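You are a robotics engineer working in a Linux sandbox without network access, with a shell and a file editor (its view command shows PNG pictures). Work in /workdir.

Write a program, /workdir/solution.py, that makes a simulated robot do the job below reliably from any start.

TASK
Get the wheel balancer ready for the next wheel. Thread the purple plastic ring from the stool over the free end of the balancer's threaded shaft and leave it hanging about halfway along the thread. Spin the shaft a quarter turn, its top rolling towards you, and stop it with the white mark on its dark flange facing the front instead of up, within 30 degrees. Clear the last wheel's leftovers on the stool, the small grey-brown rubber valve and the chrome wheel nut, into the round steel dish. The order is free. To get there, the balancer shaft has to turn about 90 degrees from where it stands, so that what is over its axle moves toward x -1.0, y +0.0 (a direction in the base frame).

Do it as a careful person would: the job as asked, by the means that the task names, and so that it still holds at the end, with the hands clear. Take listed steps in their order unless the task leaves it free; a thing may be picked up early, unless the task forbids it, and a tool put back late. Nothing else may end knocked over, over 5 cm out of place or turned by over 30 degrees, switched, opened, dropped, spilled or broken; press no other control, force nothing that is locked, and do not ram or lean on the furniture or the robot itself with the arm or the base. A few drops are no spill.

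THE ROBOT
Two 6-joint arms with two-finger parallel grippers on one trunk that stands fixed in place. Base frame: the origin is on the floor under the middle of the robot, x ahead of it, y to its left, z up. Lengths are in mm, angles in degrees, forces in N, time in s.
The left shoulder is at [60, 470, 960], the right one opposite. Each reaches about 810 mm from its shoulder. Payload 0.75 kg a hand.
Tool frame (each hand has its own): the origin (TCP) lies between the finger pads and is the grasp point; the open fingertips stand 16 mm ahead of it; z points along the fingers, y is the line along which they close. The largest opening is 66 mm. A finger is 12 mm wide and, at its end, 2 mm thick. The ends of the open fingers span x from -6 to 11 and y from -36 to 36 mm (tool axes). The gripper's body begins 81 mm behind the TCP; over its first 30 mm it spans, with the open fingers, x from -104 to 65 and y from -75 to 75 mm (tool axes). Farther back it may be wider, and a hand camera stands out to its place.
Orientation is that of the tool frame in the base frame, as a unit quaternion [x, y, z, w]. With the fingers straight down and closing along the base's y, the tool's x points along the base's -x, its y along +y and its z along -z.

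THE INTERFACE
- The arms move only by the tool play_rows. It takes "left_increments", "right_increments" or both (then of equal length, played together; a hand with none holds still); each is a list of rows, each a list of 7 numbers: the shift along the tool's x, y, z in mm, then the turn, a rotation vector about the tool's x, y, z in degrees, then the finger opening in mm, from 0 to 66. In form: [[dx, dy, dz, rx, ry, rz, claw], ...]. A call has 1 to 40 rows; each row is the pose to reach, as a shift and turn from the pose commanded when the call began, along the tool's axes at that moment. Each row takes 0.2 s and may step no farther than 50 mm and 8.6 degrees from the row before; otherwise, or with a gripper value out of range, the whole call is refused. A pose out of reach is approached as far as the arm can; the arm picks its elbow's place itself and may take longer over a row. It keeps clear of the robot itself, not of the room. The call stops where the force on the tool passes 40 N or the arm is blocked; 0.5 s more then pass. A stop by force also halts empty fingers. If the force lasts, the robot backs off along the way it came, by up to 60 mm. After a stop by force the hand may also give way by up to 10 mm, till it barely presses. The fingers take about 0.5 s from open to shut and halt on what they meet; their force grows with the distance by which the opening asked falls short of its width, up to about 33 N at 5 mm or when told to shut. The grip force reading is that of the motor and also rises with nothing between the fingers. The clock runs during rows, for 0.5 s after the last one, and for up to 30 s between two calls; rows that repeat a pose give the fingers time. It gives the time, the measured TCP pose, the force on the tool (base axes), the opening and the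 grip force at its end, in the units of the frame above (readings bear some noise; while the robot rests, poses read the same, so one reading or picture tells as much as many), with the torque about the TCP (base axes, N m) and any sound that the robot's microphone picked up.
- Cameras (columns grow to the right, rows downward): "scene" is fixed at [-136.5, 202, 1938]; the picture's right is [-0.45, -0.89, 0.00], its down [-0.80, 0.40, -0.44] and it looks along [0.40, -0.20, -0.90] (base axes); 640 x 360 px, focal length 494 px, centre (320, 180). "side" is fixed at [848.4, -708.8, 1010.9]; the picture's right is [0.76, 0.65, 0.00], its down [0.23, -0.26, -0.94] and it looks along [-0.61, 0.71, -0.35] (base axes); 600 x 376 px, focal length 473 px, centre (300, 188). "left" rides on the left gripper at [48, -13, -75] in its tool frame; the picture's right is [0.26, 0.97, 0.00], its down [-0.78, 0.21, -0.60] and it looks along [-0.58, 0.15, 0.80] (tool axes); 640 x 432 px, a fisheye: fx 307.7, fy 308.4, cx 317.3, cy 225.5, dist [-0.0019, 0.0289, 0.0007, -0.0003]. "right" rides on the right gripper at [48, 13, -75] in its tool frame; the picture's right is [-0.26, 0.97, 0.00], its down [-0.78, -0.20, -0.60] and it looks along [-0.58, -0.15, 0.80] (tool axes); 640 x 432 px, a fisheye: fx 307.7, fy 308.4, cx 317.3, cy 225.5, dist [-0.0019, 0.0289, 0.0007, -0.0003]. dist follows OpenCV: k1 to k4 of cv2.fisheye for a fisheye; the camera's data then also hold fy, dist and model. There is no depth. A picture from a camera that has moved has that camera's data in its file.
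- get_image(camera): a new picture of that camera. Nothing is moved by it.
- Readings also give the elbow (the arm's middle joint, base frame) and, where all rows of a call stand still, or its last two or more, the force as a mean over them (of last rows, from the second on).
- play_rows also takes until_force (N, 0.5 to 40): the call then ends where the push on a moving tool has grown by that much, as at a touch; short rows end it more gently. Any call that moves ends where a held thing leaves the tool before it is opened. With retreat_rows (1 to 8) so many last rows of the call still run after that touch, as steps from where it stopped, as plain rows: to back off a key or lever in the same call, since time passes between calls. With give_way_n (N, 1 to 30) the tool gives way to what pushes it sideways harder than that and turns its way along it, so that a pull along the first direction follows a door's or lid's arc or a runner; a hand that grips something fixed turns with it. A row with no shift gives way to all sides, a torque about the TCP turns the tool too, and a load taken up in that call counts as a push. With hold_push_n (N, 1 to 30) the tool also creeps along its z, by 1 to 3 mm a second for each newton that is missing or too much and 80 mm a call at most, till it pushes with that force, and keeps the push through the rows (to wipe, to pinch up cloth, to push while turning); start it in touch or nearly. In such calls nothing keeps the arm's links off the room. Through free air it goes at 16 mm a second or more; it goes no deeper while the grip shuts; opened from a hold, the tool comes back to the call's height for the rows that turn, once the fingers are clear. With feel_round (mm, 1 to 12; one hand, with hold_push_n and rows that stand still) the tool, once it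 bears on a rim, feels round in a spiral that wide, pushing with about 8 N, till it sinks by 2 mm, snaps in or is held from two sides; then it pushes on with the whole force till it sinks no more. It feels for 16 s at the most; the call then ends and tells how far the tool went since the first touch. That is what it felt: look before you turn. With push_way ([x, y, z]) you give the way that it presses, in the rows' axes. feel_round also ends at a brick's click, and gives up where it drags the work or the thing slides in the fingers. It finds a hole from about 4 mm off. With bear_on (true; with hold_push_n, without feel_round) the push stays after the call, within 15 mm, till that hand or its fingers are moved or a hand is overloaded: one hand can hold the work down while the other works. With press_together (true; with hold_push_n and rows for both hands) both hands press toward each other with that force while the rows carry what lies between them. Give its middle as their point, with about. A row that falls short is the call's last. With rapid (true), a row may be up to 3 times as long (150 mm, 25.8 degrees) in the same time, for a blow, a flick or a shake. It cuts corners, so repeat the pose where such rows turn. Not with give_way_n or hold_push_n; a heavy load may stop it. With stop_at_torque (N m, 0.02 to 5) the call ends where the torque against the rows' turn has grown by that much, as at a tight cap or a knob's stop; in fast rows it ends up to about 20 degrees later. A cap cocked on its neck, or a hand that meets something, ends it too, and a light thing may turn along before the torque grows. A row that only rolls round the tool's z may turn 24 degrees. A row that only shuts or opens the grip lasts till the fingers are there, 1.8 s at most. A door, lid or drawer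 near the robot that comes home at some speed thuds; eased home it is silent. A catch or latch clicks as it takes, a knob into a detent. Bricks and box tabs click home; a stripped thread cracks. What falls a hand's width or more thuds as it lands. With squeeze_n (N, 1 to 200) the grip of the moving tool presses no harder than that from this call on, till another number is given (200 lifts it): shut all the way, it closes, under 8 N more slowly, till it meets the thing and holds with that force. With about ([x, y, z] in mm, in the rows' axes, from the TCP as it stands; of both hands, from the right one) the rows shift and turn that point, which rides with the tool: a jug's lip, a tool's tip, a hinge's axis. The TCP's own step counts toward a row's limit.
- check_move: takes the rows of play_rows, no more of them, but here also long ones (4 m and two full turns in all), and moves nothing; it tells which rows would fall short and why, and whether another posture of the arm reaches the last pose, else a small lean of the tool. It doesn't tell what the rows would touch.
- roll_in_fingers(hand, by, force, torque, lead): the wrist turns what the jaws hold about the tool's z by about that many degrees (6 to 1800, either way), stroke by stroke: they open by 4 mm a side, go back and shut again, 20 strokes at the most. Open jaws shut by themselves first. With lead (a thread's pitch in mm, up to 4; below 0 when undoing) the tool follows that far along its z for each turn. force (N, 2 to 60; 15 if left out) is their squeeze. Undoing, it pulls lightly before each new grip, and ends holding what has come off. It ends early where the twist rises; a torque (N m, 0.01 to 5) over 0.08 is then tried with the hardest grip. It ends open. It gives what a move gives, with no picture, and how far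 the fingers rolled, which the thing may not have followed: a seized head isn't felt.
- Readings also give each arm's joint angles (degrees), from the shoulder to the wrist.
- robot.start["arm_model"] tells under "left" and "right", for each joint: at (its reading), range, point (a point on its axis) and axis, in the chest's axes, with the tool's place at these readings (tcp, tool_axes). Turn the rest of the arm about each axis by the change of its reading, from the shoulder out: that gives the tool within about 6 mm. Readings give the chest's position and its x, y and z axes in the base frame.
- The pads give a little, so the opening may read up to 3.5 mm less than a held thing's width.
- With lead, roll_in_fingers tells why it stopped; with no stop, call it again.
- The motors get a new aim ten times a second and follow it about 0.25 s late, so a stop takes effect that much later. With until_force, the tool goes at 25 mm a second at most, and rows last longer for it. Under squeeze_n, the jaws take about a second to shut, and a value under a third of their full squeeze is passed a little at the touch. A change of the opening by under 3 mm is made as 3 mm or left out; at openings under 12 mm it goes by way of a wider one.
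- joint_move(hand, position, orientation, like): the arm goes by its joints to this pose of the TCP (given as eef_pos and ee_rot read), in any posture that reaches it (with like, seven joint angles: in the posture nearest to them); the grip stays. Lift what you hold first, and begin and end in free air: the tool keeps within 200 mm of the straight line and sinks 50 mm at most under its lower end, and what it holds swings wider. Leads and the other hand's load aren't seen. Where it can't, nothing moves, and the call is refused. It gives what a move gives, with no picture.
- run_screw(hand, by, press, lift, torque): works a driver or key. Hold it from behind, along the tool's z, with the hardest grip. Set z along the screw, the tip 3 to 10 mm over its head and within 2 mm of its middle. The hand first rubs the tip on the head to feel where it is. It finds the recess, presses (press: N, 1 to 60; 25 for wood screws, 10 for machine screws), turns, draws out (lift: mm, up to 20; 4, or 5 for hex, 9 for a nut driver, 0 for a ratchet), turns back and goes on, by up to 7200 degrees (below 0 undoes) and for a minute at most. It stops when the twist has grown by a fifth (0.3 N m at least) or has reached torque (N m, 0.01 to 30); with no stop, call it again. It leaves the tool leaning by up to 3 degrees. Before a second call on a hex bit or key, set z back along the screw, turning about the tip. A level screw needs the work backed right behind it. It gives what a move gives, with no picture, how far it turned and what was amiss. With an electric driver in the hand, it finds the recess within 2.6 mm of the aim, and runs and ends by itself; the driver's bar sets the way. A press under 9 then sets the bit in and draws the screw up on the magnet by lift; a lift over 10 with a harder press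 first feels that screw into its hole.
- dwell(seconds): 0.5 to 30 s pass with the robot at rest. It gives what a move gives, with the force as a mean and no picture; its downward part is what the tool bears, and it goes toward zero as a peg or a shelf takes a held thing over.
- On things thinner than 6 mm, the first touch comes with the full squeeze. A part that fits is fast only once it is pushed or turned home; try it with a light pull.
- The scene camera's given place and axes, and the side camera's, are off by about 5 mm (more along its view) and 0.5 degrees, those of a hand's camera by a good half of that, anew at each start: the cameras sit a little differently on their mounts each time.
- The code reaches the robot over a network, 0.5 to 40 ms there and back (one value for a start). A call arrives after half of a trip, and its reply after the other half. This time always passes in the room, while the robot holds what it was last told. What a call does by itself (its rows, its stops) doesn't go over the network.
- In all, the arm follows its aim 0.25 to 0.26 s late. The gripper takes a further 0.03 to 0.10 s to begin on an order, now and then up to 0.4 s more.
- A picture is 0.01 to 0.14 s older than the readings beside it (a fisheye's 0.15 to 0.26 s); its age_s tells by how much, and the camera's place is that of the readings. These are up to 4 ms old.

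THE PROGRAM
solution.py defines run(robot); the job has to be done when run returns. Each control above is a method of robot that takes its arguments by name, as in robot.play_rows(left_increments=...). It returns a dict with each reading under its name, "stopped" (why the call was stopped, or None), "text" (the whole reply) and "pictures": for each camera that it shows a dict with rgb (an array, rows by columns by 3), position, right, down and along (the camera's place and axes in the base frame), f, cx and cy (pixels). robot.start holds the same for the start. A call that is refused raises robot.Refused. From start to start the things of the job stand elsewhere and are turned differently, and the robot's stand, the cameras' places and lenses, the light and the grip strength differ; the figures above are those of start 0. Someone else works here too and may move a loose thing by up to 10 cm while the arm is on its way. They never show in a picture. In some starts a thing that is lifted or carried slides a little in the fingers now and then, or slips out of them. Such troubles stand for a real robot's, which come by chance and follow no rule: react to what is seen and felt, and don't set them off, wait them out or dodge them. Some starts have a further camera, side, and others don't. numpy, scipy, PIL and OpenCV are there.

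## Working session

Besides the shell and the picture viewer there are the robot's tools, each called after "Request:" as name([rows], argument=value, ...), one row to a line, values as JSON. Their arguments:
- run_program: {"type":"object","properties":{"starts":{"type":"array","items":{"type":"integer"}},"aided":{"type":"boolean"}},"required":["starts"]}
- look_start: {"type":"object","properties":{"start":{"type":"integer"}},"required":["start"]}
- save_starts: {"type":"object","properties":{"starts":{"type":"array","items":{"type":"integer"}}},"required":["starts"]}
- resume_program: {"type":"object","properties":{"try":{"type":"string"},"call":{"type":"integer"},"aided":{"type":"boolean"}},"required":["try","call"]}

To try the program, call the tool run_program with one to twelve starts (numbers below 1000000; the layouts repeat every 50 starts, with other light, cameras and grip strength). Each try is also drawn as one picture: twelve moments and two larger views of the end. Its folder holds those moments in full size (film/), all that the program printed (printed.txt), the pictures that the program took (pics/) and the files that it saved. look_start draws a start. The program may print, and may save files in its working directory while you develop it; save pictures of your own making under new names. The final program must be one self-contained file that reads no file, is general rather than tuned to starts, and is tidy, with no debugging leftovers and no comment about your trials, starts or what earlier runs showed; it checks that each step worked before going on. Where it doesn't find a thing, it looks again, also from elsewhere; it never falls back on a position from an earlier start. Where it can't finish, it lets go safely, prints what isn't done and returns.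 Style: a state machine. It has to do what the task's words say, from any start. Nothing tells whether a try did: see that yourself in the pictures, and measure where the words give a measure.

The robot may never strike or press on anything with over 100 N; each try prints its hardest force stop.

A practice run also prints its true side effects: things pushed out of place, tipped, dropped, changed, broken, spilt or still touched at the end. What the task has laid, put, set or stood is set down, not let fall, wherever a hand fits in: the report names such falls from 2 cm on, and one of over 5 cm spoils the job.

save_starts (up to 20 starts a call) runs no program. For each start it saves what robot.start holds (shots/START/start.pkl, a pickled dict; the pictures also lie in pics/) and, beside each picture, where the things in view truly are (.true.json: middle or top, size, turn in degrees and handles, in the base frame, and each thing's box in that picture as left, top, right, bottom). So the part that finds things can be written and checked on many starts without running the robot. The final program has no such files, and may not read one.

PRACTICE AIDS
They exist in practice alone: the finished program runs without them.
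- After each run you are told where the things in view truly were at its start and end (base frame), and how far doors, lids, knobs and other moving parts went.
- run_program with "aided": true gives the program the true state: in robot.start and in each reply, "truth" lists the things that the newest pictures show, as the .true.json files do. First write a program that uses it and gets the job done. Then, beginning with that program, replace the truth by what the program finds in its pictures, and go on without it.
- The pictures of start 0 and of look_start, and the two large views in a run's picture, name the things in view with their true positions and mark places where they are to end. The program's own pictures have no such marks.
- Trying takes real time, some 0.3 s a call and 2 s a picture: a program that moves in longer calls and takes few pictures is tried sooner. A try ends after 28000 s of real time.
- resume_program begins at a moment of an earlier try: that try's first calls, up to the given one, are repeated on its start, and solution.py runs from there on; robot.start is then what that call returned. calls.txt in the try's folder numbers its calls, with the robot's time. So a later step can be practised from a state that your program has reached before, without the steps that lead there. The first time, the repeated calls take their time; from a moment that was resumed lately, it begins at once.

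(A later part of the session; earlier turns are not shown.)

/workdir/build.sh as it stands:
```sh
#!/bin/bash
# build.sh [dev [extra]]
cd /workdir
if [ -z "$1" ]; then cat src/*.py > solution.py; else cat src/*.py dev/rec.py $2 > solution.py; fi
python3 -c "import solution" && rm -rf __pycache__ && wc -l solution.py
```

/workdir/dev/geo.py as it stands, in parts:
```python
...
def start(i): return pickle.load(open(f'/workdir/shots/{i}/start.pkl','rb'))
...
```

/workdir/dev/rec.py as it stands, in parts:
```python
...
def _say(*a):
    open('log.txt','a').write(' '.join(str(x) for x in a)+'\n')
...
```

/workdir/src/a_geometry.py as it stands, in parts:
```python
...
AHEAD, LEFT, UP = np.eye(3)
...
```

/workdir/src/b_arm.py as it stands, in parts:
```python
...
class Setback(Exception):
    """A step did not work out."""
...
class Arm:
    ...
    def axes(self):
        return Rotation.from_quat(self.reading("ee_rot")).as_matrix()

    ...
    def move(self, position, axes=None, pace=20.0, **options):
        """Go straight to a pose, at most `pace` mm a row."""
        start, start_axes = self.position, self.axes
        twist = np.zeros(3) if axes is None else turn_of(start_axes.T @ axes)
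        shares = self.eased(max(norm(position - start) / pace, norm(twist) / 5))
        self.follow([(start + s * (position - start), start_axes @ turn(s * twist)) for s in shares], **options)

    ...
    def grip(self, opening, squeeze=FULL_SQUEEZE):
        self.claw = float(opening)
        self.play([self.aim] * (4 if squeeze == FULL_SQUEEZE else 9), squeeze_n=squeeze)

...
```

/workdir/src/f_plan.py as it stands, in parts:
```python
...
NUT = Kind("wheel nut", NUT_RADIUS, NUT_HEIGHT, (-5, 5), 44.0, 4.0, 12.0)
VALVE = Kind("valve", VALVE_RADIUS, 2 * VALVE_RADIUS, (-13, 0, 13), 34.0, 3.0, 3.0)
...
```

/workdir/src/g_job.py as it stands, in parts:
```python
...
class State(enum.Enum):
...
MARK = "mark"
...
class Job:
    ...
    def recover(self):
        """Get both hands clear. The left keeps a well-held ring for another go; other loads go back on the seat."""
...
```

View /workdir/m.png

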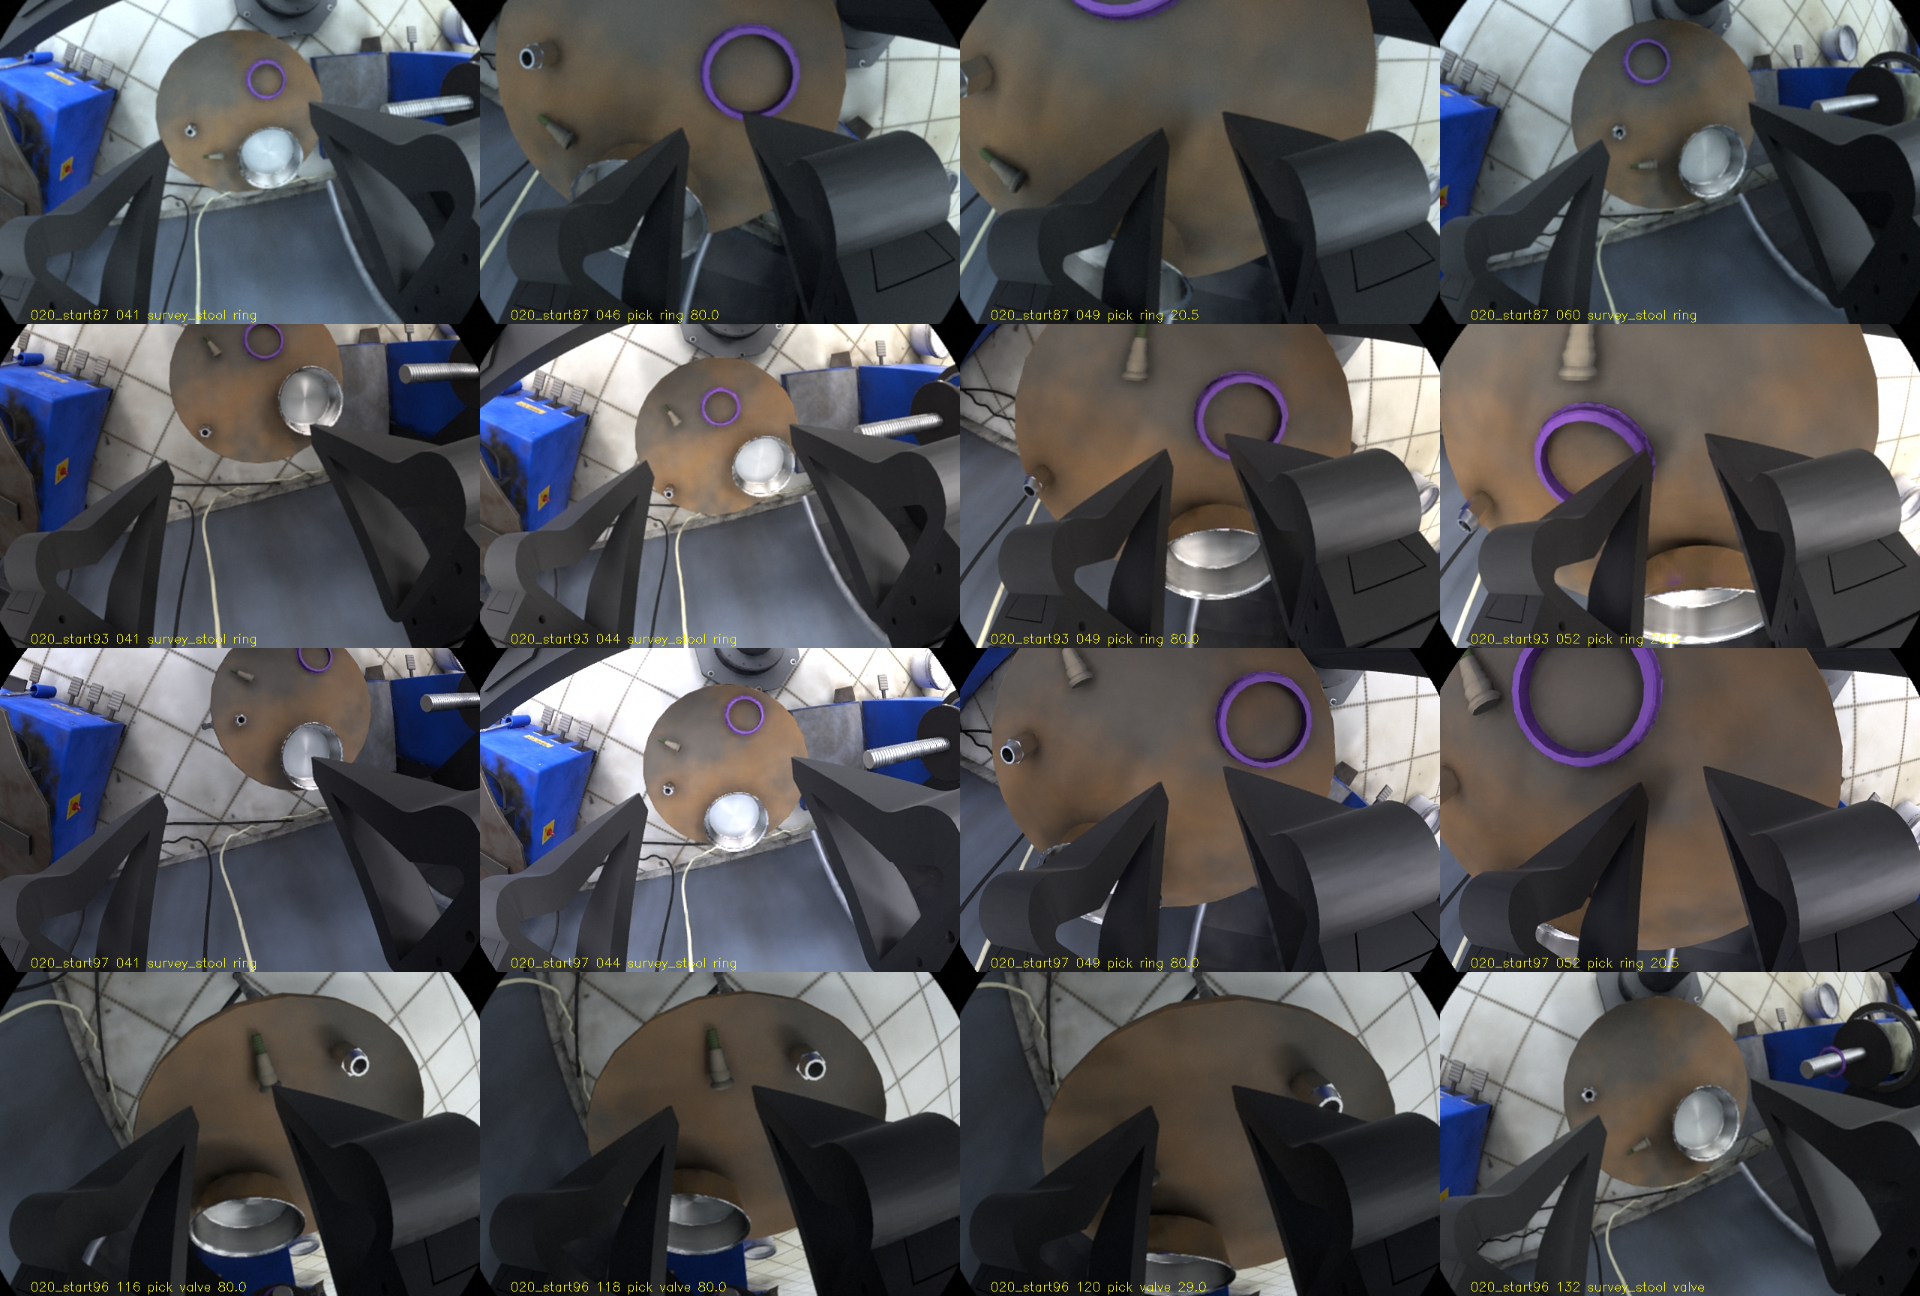

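```bash
cd /workdir; cat runs/0{14,15,17,18,19,20}_*/printed.txt | sort | uniq -c | sort -rn | cut -c1-170; grep -l "left the tool" runs/*/printed.txt
cat > dev/x_slide.py <<'E'
def PREPARE(job):
    job.met|={VALVE,NUT}; job.rounds[VALVE]=job.rounds[NUT]=99
    k=int(job.link.robot.start['left_eef_pos'][0]*10)%4
    def thread_ring():
        arm,(entry,axes)=job.left,job.entry
        arm.move(entry+25*LEFT,axes,pace=6)
        off=[-70,45,-45,-90][k]; _say('OFFSET',off); print('offset',off)
        m=entry+(125+off)*LEFT
        arm.move(m,axes,pace=10); arm.move(m-5*UP,axes); arm.load=None; arm.grip(36); arm.move(arm.position-90*axes[:,2])
        return State.GAUGE_SHAFT
    job.thread_ring=thread_ring
E
./build.sh dev dev/x_slide.py
```

```text
     23 Setback in PICK: the wheel nut is no longer where it was seen
     19 Setback in SURVEY_STOOL: the ring is not in sight
     15 Setback in PICK: the hand does not get over the wheel nut
     12 Setback in SET_DOWN: dropped on purpose
      9 Setback in TURN_SHAFT: the left hand is blocked
      9 Not done: the ring does not hang halfway along the thread.
      7 Setback in HAND_OVER: the left hand does not see the ring
      7 Not done: the wheel nut is not in the dish.
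      6 Setback in PICK: the right hand finds no pose with room for it
      3 Setback in PICK: the ring is no longer where it was seen
      3 Setback in PICK: the hand does not get over the valve
      3 Setback in PICK: stopped in row 8 (right hand): the held thing left the tool; the commanded pose is now the measured one
      2 Setback in SET_DOWN: the dish is no longer where it was seen
      2 Setback in PICK: the valve is no longer where it was seen
      1 Traceback (most recent call last):
      1 Setback in TURN_SHAFT: the thread is not where it was seen
      1 Setback in TURN_SHAFT: stopped in row 1 (left hand): the force on the tool passed its limit at 48 N (the readings are from after the stop); the commanded pose is 
      1 Setback in TURN_SHAFT: stopped in row 1 (left hand): the force on the tool passed its limit at 47 N (the readings are from after the stop); the commanded pose is 
      1 Setback in PICK: stopped in row 10 (right hand): the held thing left the tool; the commanded pose is now the measured one
      1 Setback in LINE_UP: the ring is not seen in the left hand
      1 KeyError: Kind(name='wheel nut', radius=11.0, height=30.0, spread=(-5, 5), opening=44.0, tip_height=4.0, least_width=12.0)
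      1   File "solution.py", line 1604, in run
      1   File "solution.py", line 1593, in g
      1   File "solution.py", line 1366, in pick
      1   File "solution.py", line 1130, in run
      1   File "solution.py", line 1008, in plan_grasp
      1   File "<frozen runpy>", line 88, in _run_code
      1   File "<frozen runpy>", line 203, in _run_module_as_main
      1     ~~~~~~~~^^
      1     t=_time.process_time(); r=f(*a,**k); x=''
      1     state = getattr(self, state.value)()
      1     sighting = room.on_seat[kind]
      1     position, axes = plan_grasp(room, arm, kind)
      1     _job.run(); _say('mounts',_job.left.mount.shift,_job.right.mount.shift)
      1                ~~~~~~~~~~~~^^^^^^
      1                      ~~~~~~~~~~^^^^^^^^^^^^^^^^^
      1                               ~^^^^^^^^
runs/013_start6/printed.txt
runs/015_start16/printed.txt
runs/016_start19/printed.txt
runs/019_start85/printed.txt
1689 solution.py
```

Request:
run_program(starts=[80,83,88,91,92], aided=true)

```text
start 80: the program ran to its end; ended at 159 s after 103 calls; force stops 0; side effects: none; picture: runs/021_start80/film.png
truly, at the start (base frame, mm): purple hub ring middle [402.0, -245.0, 640.0], turned -103.0 degrees; balancer shaft thread top [470.0, 190.0, 718.0], turned 0.0 degrees; balancer shaft middle [470.0, 334.0, 700.0], turned to 0.0 degrees (shut 0.0, open 360.0); perished snap-in valve middle [327.0, -280.0, 644.0], turned -10.0 degrees; top dish top [528.0, -147.0, 649.0], turned 84.0 degrees; chrome wheel nut middle [526.0, -277.0, 650.0], turned 71.0 degrees; steel parts dish middle [528.0, -147.0, 660.0], turned 84.0 degrees; workshop stool middle [450.0, -200.0, 318.0], turned -90.0 degrees
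truly, at the end (base frame, mm): purple hub ring middle [474.0, 201.0, 686.0], turned 4.0 degrees; balancer shaft thread top [470.0, 190.0, 718.0], turned 0.0 degrees; balancer shaft middle [470.0, 334.0, 700.0], turned to 90.8 degrees (shut 0.0, open 360.0); perished snap-in valve middle [327.0, -280.0, 644.0], turned -10.0 degrees; top dish top [528.0, -147.0, 649.0], turned 84.0 degrees; chrome wheel nut middle [526.0, -277.0, 650.0], turned 71.0 degrees; steel parts dish middle [528.0, -147.0, 660.0], turned 84.0 degrees
truly, parts that move: balancer shaft turns from 0 (shut) to 360 (open) degrees: 0 at the start, 0 to 90.8 on the way, 90.8 at the end; balancer hood turns from 0 (shut) to 72 (open) degrees: 72 at the start, 72 to 72 on the way, 72 at the end; distance gauge arm slides from 0 (shut) to 190 (open) mm: -0 at the start, -0 to -0 on the way, -0 at the end
offset -90
Not done: the valve is not in the dish.
Not done: the wheel nut is not in the dish.

start 83: the program ran to its end; ended at 159 s after 99 calls; force stops 0; side effects: none; picture: runs/021_start83/film.png
truly, at the start (base frame, mm): purple hub ring middle [260.0, -171.0, 640.0], turned -74.0 degrees; balancer shaft thread top [370.0, 140.0, 718.0], turned 0.0 degrees; balancer shaft middle [370.0, 284.0, 700.0], turned to 0.0 degrees (shut 0.0, open 360.0); perished snap-in valve middle [329.0, -336.0, 644.0], turned 81.0 degrees; top dish top [415.0, -215.0, 649.0], turned -101.0 degrees; chrome wheel nut middle [392.0, -345.0, 650.0], turned -77.0 degrees; steel parts dish middle [415.0, -215.0, 660.0], turned -101.0 degrees; balancer hood middle [666.0, 251.0, 844.0], turned to 72.0 degrees (shut 0.0, open 72.0); workshop stool middle [350.0, -250.0, 318.0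], turned -90.0 degrees
truly, at the end (base frame, mm): purple hub ring middle [370.0, 154.0, 687.0], turned -178.0 degrees; balancer shaft thread top [370.0, 140.0, 718.0], turned 0.0 degrees; balancer shaft middle [370.0, 284.0, 700.0], turned to 93.8 degrees (shut 0.0, open 360.0); perished snap-in valve middle [329.0, -336.0, 644.0], turned 81.0 degrees; top dish top [415.0, -215.0, 649.0], turned -101.0 degrees; chrome wheel nut middle [392.0, -345.0, 650.0], turned -77.0 degrees; steel parts dish middle [415.0, -215.0, 660.0], turned -101.0 degrees; balancer hood middle [666.0, 251.0, 844.0], turned to 72.0 degrees (shut 0.0, open 72.0); distance gauge arm middle [408.0, 592.0, 802.0], slid to -0.0 (shut 0.0, open 190.0); workshop stool middle [350.0, -250.0, 318.0], turned -90.0 degrees
truly, parts that move: balancer shaft turns from 0 (shut) to 360 (open) degrees: 0 at the start, 0 to 93.8 on the way, 93.8 at the end; balancer hood turns from 0 (shut) to 72 (open) degrees: 72 at the start, 72 to 72 on the way, 72 at the end; distance gauge arm slides from 0 (shut) to 190 (open) mm: -0 at the start, -0 to -0 on the way, -0 at the end
offset -45
Not done: the valve is not in the dish.
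Not done: the wheel nut is not in the dish.

start 88: the program ran to its end; ended at 172 s after 110 calls; force stops 0; side effects: none; picture: runs/021_start88/film.png
truly, at the start (base frame, mm): purple hub ring middle [341.0, -229.0, 640.0], turned 149.0 degrees; balancer shaft thread top [420.0, 90.0, 718.0], turned 0.0 degrees; balancer shaft middle [420.0, 234.0, 700.0], turned to 0.0 degrees (shut 0.0, open 360.0); perished snap-in valve middle [365.0, -399.0, 644.0], turned -22.0 degrees; top dish top [496.0, -270.0, 649.0], turned -177.0 degrees; chrome wheel nut middle [434.0, -385.0, 650.0], turned 147.0 degrees; steel parts dish middle [496.0, -270.0, 660.0], turned -177.0 degrees; balancer hood middle [716.0, 201.0, 844.0], turned to 72.0 degrees (shut 0.0, open 72.0)
truly, at the end (base frame, mm): purple hub ring middle [420.0, 89.0, 688.0], turned -176.0 degrees; balancer shaft thread top [420.0, 90.0, 718.0], turned 0.0 degrees; balancer shaft middle [420.0, 234.0, 700.0], turned to 89.4 degrees (shut 0.0, open 360.0); perished snap-in valve middle [365.0, -399.0, 644.0], turned -22.0 degrees; top dish top [496.0, -270.0, 649.0], turned -177.0 degrees; chrome wheel nut middle [434.0, -385.0, 650.0], turned 147.0 degrees; steel parts dish middle [496.0, -270.0, 660.0], turned -177.0 degrees; balancer hood middle [716.0, 201.0, 844.0], turned to 72.0 degrees (shut 0.0, open 72.0); workshop stool middle [400.0, -300.0, 318.0], turned -90.0 degrees
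truly, parts that move: balancer shaft turns from 0 (shut) to 360 (open) degrees: 0 at the start, 0 to 89.4 on the way, 89.4 at the end; balancer hood turns from 0 (shut) to 72 (open) degrees: 72 at the start, 72 to 72 on the way, 72 at the end; distance gauge arm slides from 0 (shut) to 190 (open) mm: -0 at the start, -0 to -0 on the way, -0 at the end
offset -70
Not done: the valve is not in the dish.
Not done: the wheel nut is not in the dish.

start 91: the program ran to its end; ended at 175 s after 111 calls; force stops 0; side effects: none; picture: runs/021_start91/film.png
truly, at the start (base frame, mm): purple hub ring middle [419.0, -146.0, 640.0], turned -2.0 degrees; balancer shaft thread top [520.0, 240.0, 718.0], turned 0.0 degrees; balancer shaft middle [520.0, 384.0, 700.0], turned to 0.0 degrees (shut 0.0, open 360.0); perished snap-in valve middle [415.0, -247.0, 644.0], turned -49.0 degrees; top dish top [550.0, -130.0, 649.0], turned -90.0 degrees; chrome wheel nut middle [481.0, -265.0, 650.0], turned -142.0 degrees; steel parts dish middle [550.0, -130.0, 660.0], turned -90.0 degrees; balancer hood middle [816.0, 351.0, 844.0], turned to 72.0 degrees (shut 0.0, open 72.0); workshop stool middle [500.0, -150.0, 318.0], turned -90.0 degrees
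truly, at the end (base frame, mm): purple hub ring middle [520.0, 257.0, 686.0], turned 14.0 degrees; balancer shaft thread top [520.0, 240.0, 718.0], turned 0.0 degrees; balancer shaft middle [520.0, 384.0, 700.0], turned to 80.1 degrees (shut 0.0, open 360.0); perished snap-in valve middle [415.0, -247.0, 644.0], turned -49.0 degrees; top dish top [550.0, -130.0, 649.0], turned -90.0 degrees; chrome wheel nut middle [481.0, -265.0, 650.0], turned -142.0 degrees; steel parts dish middle [550.0, -130.0, 660.0], turned -90.0 degrees
truly, parts that move: balancer shaft turns from 0 (shut) to 360 (open) degrees: 0 at the start, 0 to 95.8 on the way, 80.1 at the end; balancer hood turns from 0 (shut) to 72 (open) degrees: 72 at the start, 72 to 72 on the way, 72 at the end; distance gauge arm slides from 0 (shut) to 190 (open) mm: -0 at the start, -0 to -0 on the way, -0 at the end
offset -45
Not done: the valve is not in the dish.
Not done: the wheel nut is not in the dish.

start 92: the program ran to its end; ended at 181 s after 118 calls; force stops 0; side effects: none; picture: runs/021_start92/film.png
truly, at the start (base frame, mm): purple hub ring middle [358.0, -154.0, 640.0], turned 113.0 degrees; balancer shaft thread top [470.0, 190.0, 718.0], turned 0.0 degrees; balancer shaft middle [470.0, 334.0, 700.0], turned to 0.0 degrees (shut 0.0, open 360.0); perished snap-in valve middle [371.0, -312.0, 644.0], turned -9.0 degrees; top dish top [515.0, -163.0, 649.0], turned 169.0 degrees; chrome wheel nut middle [455.0, -320.0, 650.0], turned -179.0 degrees; steel parts dish middle [515.0, -163.0, 660.0], turned 169.0 degrees; workshop stool middle [450.0, -200.0, 318.0], turned -90.0 degrees; balancer hood middle [766.0, 301.0, 844.0], turned to 72.0 degrees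 (shut 0.0, open 72.0)
truly, at the end (base frame, mm): purple hub ring middle [471.0, 197.0, 686.0], turned -171.0 degrees; balancer shaft thread top [470.0, 190.0, 718.0], turned 0.0 degrees; balancer shaft middle [470.0, 334.0, 700.0], turned to 93.3 degrees (shut 0.0, open 360.0); perished snap-in valve middle [371.0, -312.0, 644.0], turned -9.0 degrees; top dish top [515.0, -163.0, 649.0], turned 169.0 degrees; chrome wheel nut middle [455.0, -320.0, 650.0], turned -179.0 degrees; steel parts dish middle [515.0, -163.0, 660.0], turned 169.0 degrees
truly, parts that move: balancer shaft turns from 0 (shut) to 360 (open) degrees: 0 at the start, 0 to 93.3 on the way, 93.3 at the end; balancer hood turns from 0 (shut) to 72 (open) degrees: 72 at the start, 72 to 72 on the way, 72 at the end; distance gauge arm slides from 0 (shut) to 190 (open) mm: -0 at the start, -0 to -0 on the way, -0 at the end
Setback in PICK: the ring is no longer where it was seen
offset 45
Not done: the valve is not in the dish.
Not done: the wheel nut is not in the dish.
```

```bash
cd /workdir; cat > dev/x_ring.py <<'E'
def PREPARE(job):
    job.rounds[VALVE]=job.rounds[NUT]=job.rounds[MARK]=99
    k=int(job.link.robot.start['left_eef_pos'][0]*10)%4; done=[]
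    offer,take,line=job.offer_ring,job.take_ring,job.line_up
    def offer_ring():
        if k==0 and not done:
            done.append(1); print('drop after lift'); job.right.grip(26); job.right.load=None; raise Setback('dropped')
        return offer()
    def take_ring():
        if k==1 and not done:
            done.append(1); print('drop at offer'); job.right.grip(26); job.right.load=None; raise Setback('dropped')
        if k==2 and not done:
            done.append(1); print('right puts back'); raise Setback('give up')
        return take()
    def line_up():
        if k==3 and not done:
            done.append(1); print('left puts back'); job.goal=MARK; job.recover(); return State.CHOOSE
        return line()
    job.offer_ring,job.take_ring,job.line_up=offer_ring,take_ring,line_up
E
./build.sh dev dev/x_ring.py; python3 - <<'E'
import pickle
for i in range(20):
    s=pickle.load(open(f'/workdir/shots/{i}/start.pkl','rb')); print(i,int(s['left_eef_pos'][0]*10)%4,end=' | ')
E
```

```text
1697 solution.py
0 0 | 1 0 | 2 0 | 3 2 | 4 0 | 5 1 | 6 0 | 7 0 | 8 3 | 9 1 | 10 3 | 11 0 | 12 0 | 13 2 | 14 3 | 15 1 | 16 0 | 17 0 | 18 1 | 19 3 | 
```

Request:
run_program(starts=[0,1,3,5,8,9,10,13,14,15], aided=true)

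```text
start 0: the program ran to its end; ended at 146 s after 103 calls; force stops 0; side effects: none; picture: runs/022_start0/film.png
truly, at the start (base frame, mm): purple hub ring middle [322.0, -241.0, 640.0], turned 135.0 degrees; balancer shaft thread top [420.0, 90.0, 718.0], turned 0.0 degrees; balancer shaft middle [420.0, 234.0, 700.0], turned to 0.0 degrees (shut 0.0, open 360.0); perished snap-in valve middle [495.0, -376.0, 644.0], turned -169.0 degrees; top dish top [472.0, -252.0, 649.0], turned -7.0 degrees; chrome wheel nut middle [447.0, -377.0, 650.0], turned -44.0 degrees; steel parts dish middle [472.0, -252.0, 660.0], turned -7.0 degrees; balancer hood middle [716.0, 201.0, 844.0], turned to 72.0 degrees (shut 0.0, open 72.0)
truly, at the end (base frame, mm): purple hub ring middle [420.0, 86.0, 687.0], turned 170.0 degrees; balancer shaft thread top [420.0, 90.0, 718.0], turned 0.0 degrees; balancer shaft middle [420.0, 234.0, 700.0], turned to -0.0 degrees (shut 0.0, open 360.0); perished snap-in valve middle [495.0, -376.0, 644.0], turned -169.0 degrees; top dish top [472.0, -252.0, 649.0], turned -7.0 degrees; chrome wheel nut middle [447.0, -377.0, 650.0], turned -44.0 degrees; steel parts dish middle [472.0, -252.0, 660.0], turned -7.0 degrees; distance gauge arm middle [457.0, 542.0, 802.0], slid to -0.0 (shut 0.0, open 190.0); clip-on wheel weight middle [555.0, 537.0, 939.0], turned -87.0 degrees; balancer hood middle [716.0, 201.0, 844.0], turned to 72.0 degrees (shut 0.0, open 72.0); clip-on wheel weight middle [579.0, 538.0, 939.0], turned -87.0 degrees; workshop stool middle [400.0, -300.0, 318.0], turned -90.0 degrees; clip-on wheel weight middle [602.0, 537.0, 939.0], turned -88.0 degrees
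truly, parts that move: balancer shaft turns from 0 (shut) to 360 (open) degrees: 0 at the start, 0 to 0 on the way, -0 at the end; balancer hood turns from 0 (shut) to 72 (open) degrees: 72 at the start, 72 to 72 on the way, 72 at the end; distance gauge arm slides from 0 (shut) to 190 (open) mm: -0 at the start, -0 to -0 on the way, -0 at the end
drop after lift
Setback in OFFER_RING: dropped
Not done: the white mark is not turned to the front.
Not done: the valve is not in the dish.
Not done: the wheel nut is not in the dish.

start 1: the program ran to its end; ended at 138 s after 97 calls; force stops 0; side effects: none; picture: runs/022_start1/film.png
truly, at the start (base frame, mm): purple hub ring middle [332.0, -222.0, 640.0], turned -27.0 degrees; balancer shaft thread top [420.0, 90.0, 718.0], turned 0.0 degrees; balancer shaft middle [420.0, 234.0, 700.0], turned to 0.0 degrees (shut 0.0, open 360.0); perished snap-in valve middle [276.0, -334.0, 644.0], turned -11.0 degrees; top dish top [466.0, -274.0, 649.0], turned -163.0 degrees; chrome wheel nut middle [322.0, -320.0, 650.0], turned -129.0 degrees; steel parts dish middle [466.0, -274.0, 660.0], turned -163.0 degrees; workshop stool middle [400.0, -300.0, 318.0], turned -90.0 degrees
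truly, at the end (base frame, mm): purple hub ring middle [424.0, 88.0, 686.0], turned 2.0 degrees; balancer shaft thread top [420.0, 90.0, 718.0], turned 0.0 degrees; balancer shaft middle [420.0, 234.0, 700.0], turned to -0.0 degrees (shut 0.0, open 360.0); perished snap-in valve middle [276.0, -334.0, 644.0], turned -11.0 degrees; top dish top [466.0, -274.0, 649.0], turned -163.0 degrees; chrome wheel nut middle [322.0, -320.0, 650.0], turned -130.0 degrees; steel parts dish middle [466.0, -274.0, 660.0], turned -163.0 degrees; distance gauge arm middle [457.0, 542.0, 802.0], slid to -0.0 (shut 0.0, open 190.0); clip-on wheel weight middle [555.0, 537.0, 939.0], turned -87.0 degrees; balancer hood middle [716.0, 201.0, 844.0], turned to 72.0 degrees (shut 0.0, open 72.0); workshop stool middle [400.0, -300.0, 318.0], turned -90.0 degrees; clip-on wheel weight middle [579.0, 538.0, 939.0], turned -87.0 degrees; clip-on wheel weight middle [602.0, 537.0, 939.0], turned -88.0 degrees
truly, parts that move: balancer shaft turns from 0 (shut) to 360 (open) degrees: 0 at the start, 0 to 0 on the way, -0 at the end; distance gauge arm slides from 0 (shut) to 190 (open) mm: -0 at the start, -0 to -0 on the way, -0 at the end; balancer hood turns from 0 (shut) to 72 (open) degrees: 72 at the start, 72 to 72 on the way, 72 at the end
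drop after lift
Setback in OFFER_RING: dropped
Not done: the white mark is not turned to the front.
Not done: the valve is not in the dish.
Not done: the wheel nut is not in the dish.

start 3: the program ran to its end; ended at 153 s after 102 calls; force stops 0; side effects: none; picture: runs/022_start3/film.png
truly, at the start (base frame, mm): purple hub ring middle [330.0, -212.0, 640.0], turned -144.0 degrees; balancer shaft thread top [470.0, 190.0, 718.0], turned 0.0 degrees; balancer shaft middle [470.0, 334.0, 700.0], turned to 0.0 degrees (shut 0.0, open 360.0); perished snap-in valve middle [430.0, -294.0, 644.0], turned -177.0 degrees; top dish top [473.0, -167.0, 649.0], turned 72.0 degrees; chrome wheel nut middle [369.0, -309.0, 650.0], turned -119.0 degrees; steel parts dish middle [473.0, -167.0, 660.0], turned 72.0 degrees; balancer hood middle [766.0, 301.0, 844.0], turned to 72.0 degrees (shut 0.0, open 72.0); workshop stool middle [450.0, -200.0, 318.0], turned -90.0 degrees
truly, at the end (base frame, mm): purple hub ring middle [472.0, 175.0, 686.0], turned 180.0 degrees; balancer shaft thread top [470.0, 190.0, 718.0], turned 0.0 degrees; balancer shaft middle [470.0, 334.0, 700.0], turned to -0.0 degrees (shut 0.0, open 360.0); perished snap-in valve middle [430.0, -294.0, 644.0], turned -177.0 degrees; top dish top [473.0, -167.0, 649.0], turned 72.0 degrees; chrome wheel nut middle [369.0, -309.0, 650.0], turned -119.0 degrees; steel parts dish middle [473.0, -167.0, 660.0], turned 72.0 degrees
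truly, parts that move: balancer shaft turns from 0 (shut) to 360 (open) degrees: 0 at the start, 0 to 0 on the way, -0 at the end; balancer hood turns from 0 (shut) to 72 (open) degrees: 72 at the start, 72 to 72 on the way, 72 at the end; distance gauge arm slides from 0 (shut) to 190 (open) mm: -0 at the start, -0 to -0 on the way, -0 at the end
right puts back
Setback in TAKE_RING: give up
Not done: the white mark is not turned to the front.
Not done: the valve is not in the dish.
Not done: the wheel nut is not in the dish.

start 5: the program ran to its end; ended at 177 s after 120 calls; force stops 5, the hardest at 40 N; side effects: none; picture: runs/022_start5/film.png
truly, at the start (base frame, mm): purple hub ring middle [380.0, -179.0, 640.0], turned -120.0 degrees; balancer shaft thread top [470.0, 140.0, 718.0], turned 0.0 degrees; balancer shaft middle [470.0, 284.0, 700.0], turned to 0.0 degrees (shut 0.0, open 360.0); perished snap-in valve middle [413.0, -368.0, 644.0], turned 5.0 degrees; top dish top [527.0, -198.0, 649.0], turned -96.0 degrees; chrome wheel nut middle [501.0, -339.0, 650.0], turned 157.0 degrees; steel parts dish middle [527.0, -198.0, 660.0], turned -96.0 degrees; workshop stool middle [450.0, -250.0, 318.0], turned -90.0 degrees; balancer hood middle [766.0, 251.0, 844.0], turned to 72.0 degrees (shut 0.0, open 72.0)
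truly, at the end (base frame, mm): purple hub ring middle [470.0, 143.0, 687.0], turned 4.0 degrees; balancer shaft thread top [470.0, 140.0, 718.0], turned 0.0 degrees; balancer shaft middle [470.0, 284.0, 700.0], turned to -0.0 degrees (shut 0.0, open 360.0); perished snap-in valve middle [413.0, -368.0, 644.0], turned 5.0 degrees; top dish top [527.0, -198.0, 649.0], turned -96.0 degrees; chrome wheel nut middle [501.0, -339.0, 650.0], turned 158.0 degrees; steel parts dish middle [527.0, -198.0, 660.0], turned -96.0 degrees; workshop stool middle [450.0, -250.0, 318.0], turned -90.0 degrees
truly, parts that move: balancer shaft turns from 0 (shut) to 360 (open) degrees: 0 at the start, 0 to 0 on the way, -0 at the end; balancer hood turns from 0 (shut) to 72 (open) degrees: 72 at the start, 72 to 72 on the way, 72 at the end; distance gauge arm slides from 0 (shut) to 190 (open) mm: -0 at the start, -0 to -0 on the way, -0 at the end
Setback in PICK: the ring is no longer where it was seen
drop at offer
Setback in TAKE_RING: dropped
Setback in LINE_UP: stopped in row 18 (left hand): the force on the tool passed its limit at 40 N (the readings are from after the stop); the commanded pose is now the measured one
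Setback in LINE_UP: stopped in row 4 (left hand): the force on the tool passed its limit at 40 N (the readings are from after the stop); the commanded pose is now the measured one
Setback in LINE_UP: stopped in row 4 (left hand): the force on the tool passed its limit at 40 N (the readings are from after the stop); the commanded pose is now the measured one
Setback in LINE_UP: stopped in row 4 (left hand): the force on the tool passed its limit at 40 N (the readings are from after the stop); the commanded pose is now the measured one
Setback in LINE_UP: stopped in row 4 (left hand): the force on the tool passed its limit at 40 N (the readings are from after the stop); the commanded pose is now the measured one
Not done: the white mark is not turned to the front.
Not done: the valve is not in the dish.
Not done: the wheel nut is not in the dish.

start 8: the program ran to its end; ended at 147 s after 104 calls; force stops 0; side effects: none; picture: runs/022_start8/film.png
truly, at the start (base frame, mm): purple hub ring middle [330.0, -247.0, 640.0], turned 86.0 degrees; balancer shaft thread top [420.0, 90.0, 718.0], turned 0.0 degrees; balancer shaft middle [420.0, 234.0, 700.0], turned to 0.0 degrees (shut 0.0, open 360.0); perished snap-in valve middle [288.0, -356.0, 644.0], turned -171.0 degrees; top dish top [465.0, -291.0, 649.0], turned -173.0 degrees; chrome wheel nut middle [490.0, -387.0, 650.0], turned -136.0 degrees; steel parts dish middle [465.0, -291.0, 660.0], turned -173.0 degrees; workshop stool middle [400.0, -300.0, 318.0], turned -90.0 degrees; balancer hood middle [716.0, 201.0, 844.0], turned to 72.0 degrees (shut 0.0, open 72.0)
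truly, at the end (base frame, mm): purple hub ring middle [416.0, 93.0, 686.0], turned 2.0 degrees; balancer shaft thread top [420.0, 90.0, 718.0], turned 0.0 degrees; balancer shaft middle [420.0, 234.0, 700.0], turned to 0.0 degrees (shut 0.0, open 360.0); perished snap-in valve middle [288.0, -356.0, 644.0], turned -171.0 degrees; top dish top [465.0, -291.0, 649.0], turned -173.0 degrees; chrome wheel nut middle [490.0, -387.0, 650.0], turned -136.0 degrees; steel parts dish middle [465.0, -291.0, 660.0], turned -173.0 degrees; distance gauge arm middle [457.0, 542.0, 802.0], slid to -0.0 (shut 0.0, open 190.0); balancer hood middle [716.0, 201.0, 844.0], turned to 72.0 degrees (shut 0.0, open 72.0); workshop stool middle [400.0, -300.0, 318.0], turned -90.0 degrees
truly, parts that move: balancer shaft turns from 0 (shut) to 360 (open) degrees: 0 at the start, 0 to 0 on the way, 0 at the end; balancer hood turns from 0 (shut) to 72 (open) degrees: 72 at the start, 72 to 72 on the way, 72 at the end; distance gauge arm slides from 0 (shut) to 190 (open) mm: -0 at the start, -0 to -0 on the way, -0 at the end
left puts back
Setback in LINE_UP: the left hand finds no pose with room for it
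Setback in RECOVER: the left hand finds no pose with room for it
Setback in LINE_UP: the ring does not line up with the shaft
Not done: the white mark is not turned to the front.
Not done: the valve is not in the dish.
Not done: the wheel nut is not in the dish.

start 9: the program ran to its end; ended at 174 s after 119 calls; force stops 0; side effects: none; picture: runs/022_start9/film.png
truly, at the start (base frame, mm): purple hub ring middle [308.0, -213.0, 640.0], turned -97.0 degrees; balancer shaft thread top [420.0, 140.0, 718.0], turned 0.0 degrees; balancer shaft middle [420.0, 284.0, 700.0], turned to 0.0 degrees (shut 0.0, open 360.0); perished snap-in valve middle [342.0, -348.0, 644.0], turned -124.0 degrees; top dish top [475.0, -211.0, 649.0], turned -64.0 degrees; chrome wheel nut middle [523.0, -335.0, 650.0], turned -167.0 degrees; steel parts dish middle [475.0, -211.0, 660.0], turned -64.0 degrees; workshop stool middle [400.0, -250.0, 318.0], turned -90.0 degrees; balancer hood middle [716.0, 251.0, 844.0], turned to 72.0 degrees (shut 0.0, open 72.0)
truly, at the end (base frame, mm): purple hub ring middle [420.0, 137.0, 687.0], turned 4.0 degrees; balancer shaft thread top [420.0, 140.0, 718.0], turned 0.0 degrees; balancer shaft middle [420.0, 284.0, 700.0], turned to -0.0 degrees (shut 0.0, open 360.0); perished snap-in valve middle [342.0, -348.0, 644.0], turned -124.0 degrees; top dish top [475.0, -211.0, 649.0], turned -64.0 degrees; chrome wheel nut middle [523.0, -335.0, 650.0], turned -167.0 degrees; steel parts dish middle [475.0, -211.0, 660.0], turned -64.0 degrees; balancer hood middle [716.0, 251.0, 844.0], turned to 72.0 degrees (shut 0.0, open 72.0); workshop stool middle [400.0, -250.0, 318.0], turned -90.0 degrees;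 distance gauge arm middle [457.0, 592.0, 802.0], slid to -0.0 (shut 0.0, open 190.0)
truly, parts that move: balancer shaft turns from 0 (shut) to 360 (open) degrees: 0 at the start, 0 to 0 on the way, -0 at the end; balancer hood turns from 0 (shut) to 72 (open) degrees: 72 at the start, 72 to 72 on the way, 72 at the end; distance gauge arm slides from 0 (shut) to 190 (open) mm: -0 at the start, -0 to -0 on the way, -0 at the end
Setback in PICK: the ring is no longer where it was seen
drop at offer
Setback in TAKE_RING: dropped
Not done: the white mark is not turned to the front.
Not done: the valve is not in the dish.
Not done: the wheel nut is not in the dish.

start 10: the program ran to its end; ended at 160 s after 107 calls; force stops 0; side effects: none; picture: runs/022_start10/film.png
truly, at the start (base frame, mm): purple hub ring middle [383.0, -124.0, 640.0], turned 5.0 degrees; balancer shaft thread top [520.0, 240.0, 718.0], turned 0.0 degrees; balancer shaft middle [520.0, 384.0, 700.0], turned to 0.0 degrees (shut 0.0, open 360.0); perished snap-in valve middle [422.0, -238.0, 644.0], turned -50.0 degrees; top dish top [567.0, -124.0, 649.0], turned 166.0 degrees; chrome wheel nut middle [610.0, -239.0, 650.0], turned -152.0 degrees; steel parts dish middle [567.0, -124.0, 660.0], turned 166.0 degrees; workshop stool middle [500.0, -150.0, 318.0], turned -90.0 degrees
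truly, at the end (base frame, mm): purple hub ring middle [520.0, 238.0, 687.0], turned -2.0 degrees; balancer shaft thread top [520.0, 240.0, 718.0], turned 0.0 degrees; balancer shaft middle [520.0, 384.0, 700.0], turned to -0.0 degrees (shut 0.0, open 360.0); perished snap-in valve middle [422.0, -238.0, 644.0], turned -50.0 degrees; top dish top [567.0, -124.0, 649.0], turned 166.0 degrees; chrome wheel nut middle [610.0, -239.0, 650.0], turned -152.0 degrees; steel parts dish middle [567.0, -124.0, 660.0], turned 166.0 degrees
truly, parts that move: balancer shaft turns from 0 (shut) to 360 (open) degrees: 0 at the start, 0 to 0 on the way, -0 at the end; balancer hood turns from 0 (shut) to 72 (open) degrees: 72 at the start, 72 to 72 on the way, 72 at the end; distance gauge arm slides from 0 (shut) to 190 (open) mm: -0 at the start, -0 to -0 on the way, -0 at the end
left puts back
Not done: the white mark is not turned to the front.
Not done: the valve is not in the dish.
Not done: the wheel nut is not in the dish.

start 13: the program ran to its end; ended at 168 s after 111 calls; force stops 0; side effects: none; picture: runs/022_start13/film.png
truly, at the start (base frame, mm): purple hub ring middle [261.0, -246.0, 640.0], turned -32.0 degrees; balancer shaft thread top [370.0, 90.0, 718.0], turned 0.0 degrees; balancer shaft middle [370.0, 234.0, 700.0], turned to 0.0 degrees (shut 0.0, open 360.0); perished snap-in valve middle [340.0, -356.0, 644.0], turned -179.0 degrees; top dish top [409.0, -238.0, 649.0], turned -77.0 degrees; chrome wheel nut middle [440.0, -371.0, 650.0], turned 22.0 degrees; steel parts dish middle [409.0, -238.0, 660.0], turned -77.0 degrees; balancer hood middle [666.0, 201.0, 844.0], turned to 72.0 degrees (shut 0.0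, open 72.0)
truly, at the end (base frame, mm): purple hub ring middle [372.0, 97.0, 686.0], turned -3.0 degrees; balancer shaft thread top [370.0, 90.0, 718.0], turned 0.0 degrees; balancer shaft middle [370.0, 234.0, 700.0], turned to -0.0 degrees (shut 0.0, open 360.0); perished snap-in valve middle [340.0, -356.0, 644.0], turned -179.0 degrees; top dish top [409.0, -238.0, 649.0], turned -77.0 degrees; chrome wheel nut middle [440.0, -371.0, 650.0], turned 22.0 degrees; steel parts dish middle [409.0, -238.0, 660.0], turned -77.0 degrees; balancer hood middle [666.0, 201.0, 844.0], turned to 72.0 degrees (shut 0.0, open 72.0); distance gauge arm middle [408.0, 542.0, 802.0], slid to -0.0 (shut 0.0, open 190.0); workshop stool middle [350.0, -300.0, 318.0], turned -90.0 degrees
truly, parts that move: balancer shaft turns from 0 (shut) to 360 (open) degrees: 0 at the start, 0 to 0 on the way, -0 at the end; balancer hood turns from 0 (shut) to 72 (open) degrees: 72 at the start, 72 to 72 on the way, 72 at the end; distance gauge arm slides from 0 (shut) to 190 (open) mm: -0 at the start, -0 to -0 on the way, -0 at the end
right puts back
Setback in TAKE_RING: give up
Not done: the white mark is not turned to the front.
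Not done: the valve is not in the dish.
Not done: the wheel nut is not in the dish.

start 14: the program ran to its end; ended at 113 s after 80 calls; force stops 0; side effects: none; picture: runs/022_start14/film.png
truly, at the start (base frame, mm): purple hub ring middle [283.0, -281.0, 640.0], turned 64.0 degrees; balancer shaft thread top [420.0, 140.0, 718.0], turned 0.0 degrees; balancer shaft middle [420.0, 284.0, 700.0], turned to 0.0 degrees (shut 0.0, open 360.0); perished snap-in valve middle [373.0, -371.0, 644.0], turned 25.0 degrees; top dish top [463.0, -183.0, 649.0], turned 94.0 degrees; chrome wheel nut middle [353.0, -284.0, 650.0], turned 69.0 degrees; steel parts dish middle [463.0, -183.0, 660.0], turned 94.0 degrees; balancer hood middle [716.0, 251.0, 844.0], turned to 72.0 degrees (shut 0.0, open 72.0); workshop stool middle [400.0, -250.0, 318.0], turned -90.0 degrees
truly, at the end (base frame, mm): purple hub ring middle [420.0, 135.0, 688.0], turned 0.0 degrees; balancer shaft thread top [420.0, 140.0, 718.0], turned 0.0 degrees; balancer shaft middle [420.0, 284.0, 700.0], turned to -0.0 degrees (shut 0.0, open 360.0); perished snap-in valve middle [373.0, -371.0, 644.0], turned 25.0 degrees; top dish top [463.0, -183.0, 649.0], turned 94.0 degrees; chrome wheel nut middle [353.0, -284.0, 650.0], turned 69.0 degrees; steel parts dish middle [463.0, -183.0, 660.0], turned 94.0 degrees; balancer hood middle [716.0, 251.0, 844.0], turned to 72.0 degrees (shut 0.0, open 72.0); distance gauge arm middle [457.0, 592.0, 802.0], slid to -0.0 (shut 0.0, open 190.0); workshop stool middle [400.0, -250.0, 318.0], turned -90.0 degrees
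truly, parts that move: balancer shaft turns from 0 (shut) to 360 (open) degrees: 0 at the start, 0 to 0 on the way, -0 at the end; balancer hood turns from 0 (shut) to 72 (open) degrees: 72 at the start, 72 to 72 on the way, 72 at the end; distance gauge arm slides from 0 (shut) to 190 (open) mm: -0 at the start, -0 to -0 on the way, -0 at the end
left puts back
Setback in LINE_UP: the left hand finds no pose with room for it
Setback in RECOVER: the left hand finds no pose with room for it
Not done: the white mark is not turned to the front.
Not done: the valve is not in the dish.
Not done: the wheel nut is not in the dish.

start 15: the program ran to its end; ended at 145 s after 98 calls; force stops 0; side effects: none; picture: runs/022_start15/film.png
truly, at the start (base frame, mm): purple hub ring middle [300.0, -175.0, 640.0], turned -84.0 degrees; balancer shaft thread top [420.0, 140.0, 718.0], turned 0.0 degrees; balancer shaft middle [420.0, 284.0, 700.0], turned to 0.0 degrees (shut 0.0, open 360.0); perished snap-in valve middle [381.0, -341.0, 644.0], turned 130.0 degrees; top dish top [460.0, -232.0, 649.0], turned 89.0 degrees; chrome wheel nut middle [295.0, -291.0, 650.0], turned -85.0 degrees; steel parts dish middle [460.0, -232.0, 660.0], turned 89.0 degrees; balancer hood middle [716.0, 251.0, 844.0], turned to 72.0 degrees (shut 0.0, open 72.0); workshop stool middle [400.0, -250.0, 318.0], turned -90.0 degrees
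truly, at the end (base frame, mm): purple hub ring middle [423.0, 144.0, 686.0], turned -177.0 degrees; balancer shaft thread top [420.0, 140.0, 718.0], turned 0.0 degrees; balancer shaft middle [420.0, 284.0, 700.0], turned to -0.0 degrees (shut 0.0, open 360.0); perished snap-in valve middle [381.0, -341.0, 644.0], turned 130.0 degrees; top dish top [460.0, -232.0, 649.0], turned 89.0 degrees; chrome wheel nut middle [295.0, -291.0, 650.0], turned -85.0 degrees; steel parts dish middle [460.0, -232.0, 660.0], turned 89.0 degrees; balancer hood middle [716.0, 251.0, 844.0], turned to 72.0 degrees (shut 0.0, open 72.0); workshop stool middle [400.0, -250.0, 318.0], turned -90.0 degrees
truly, parts that move: balancer shaft turns from 0 (shut) to 360 (open) degrees: 0 at the start, 0 to 0 on the way, -0 at the end; balancer hood turns from 0 (shut) to 72 (open) degrees: 72 at the start, 72 to 72 on the way, 72 at the end; distance gauge arm slides from 0 (shut) to 190 (open) mm: -0 at the start, -0 to -0 on the way, -0 at the end
drop at offer
Setback in TAKE_RING: dropped
Not done: the white mark is not turned to the front.
Not done: the valve is not in the dish.
Not done: the wheel nut is not in the dish.
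```

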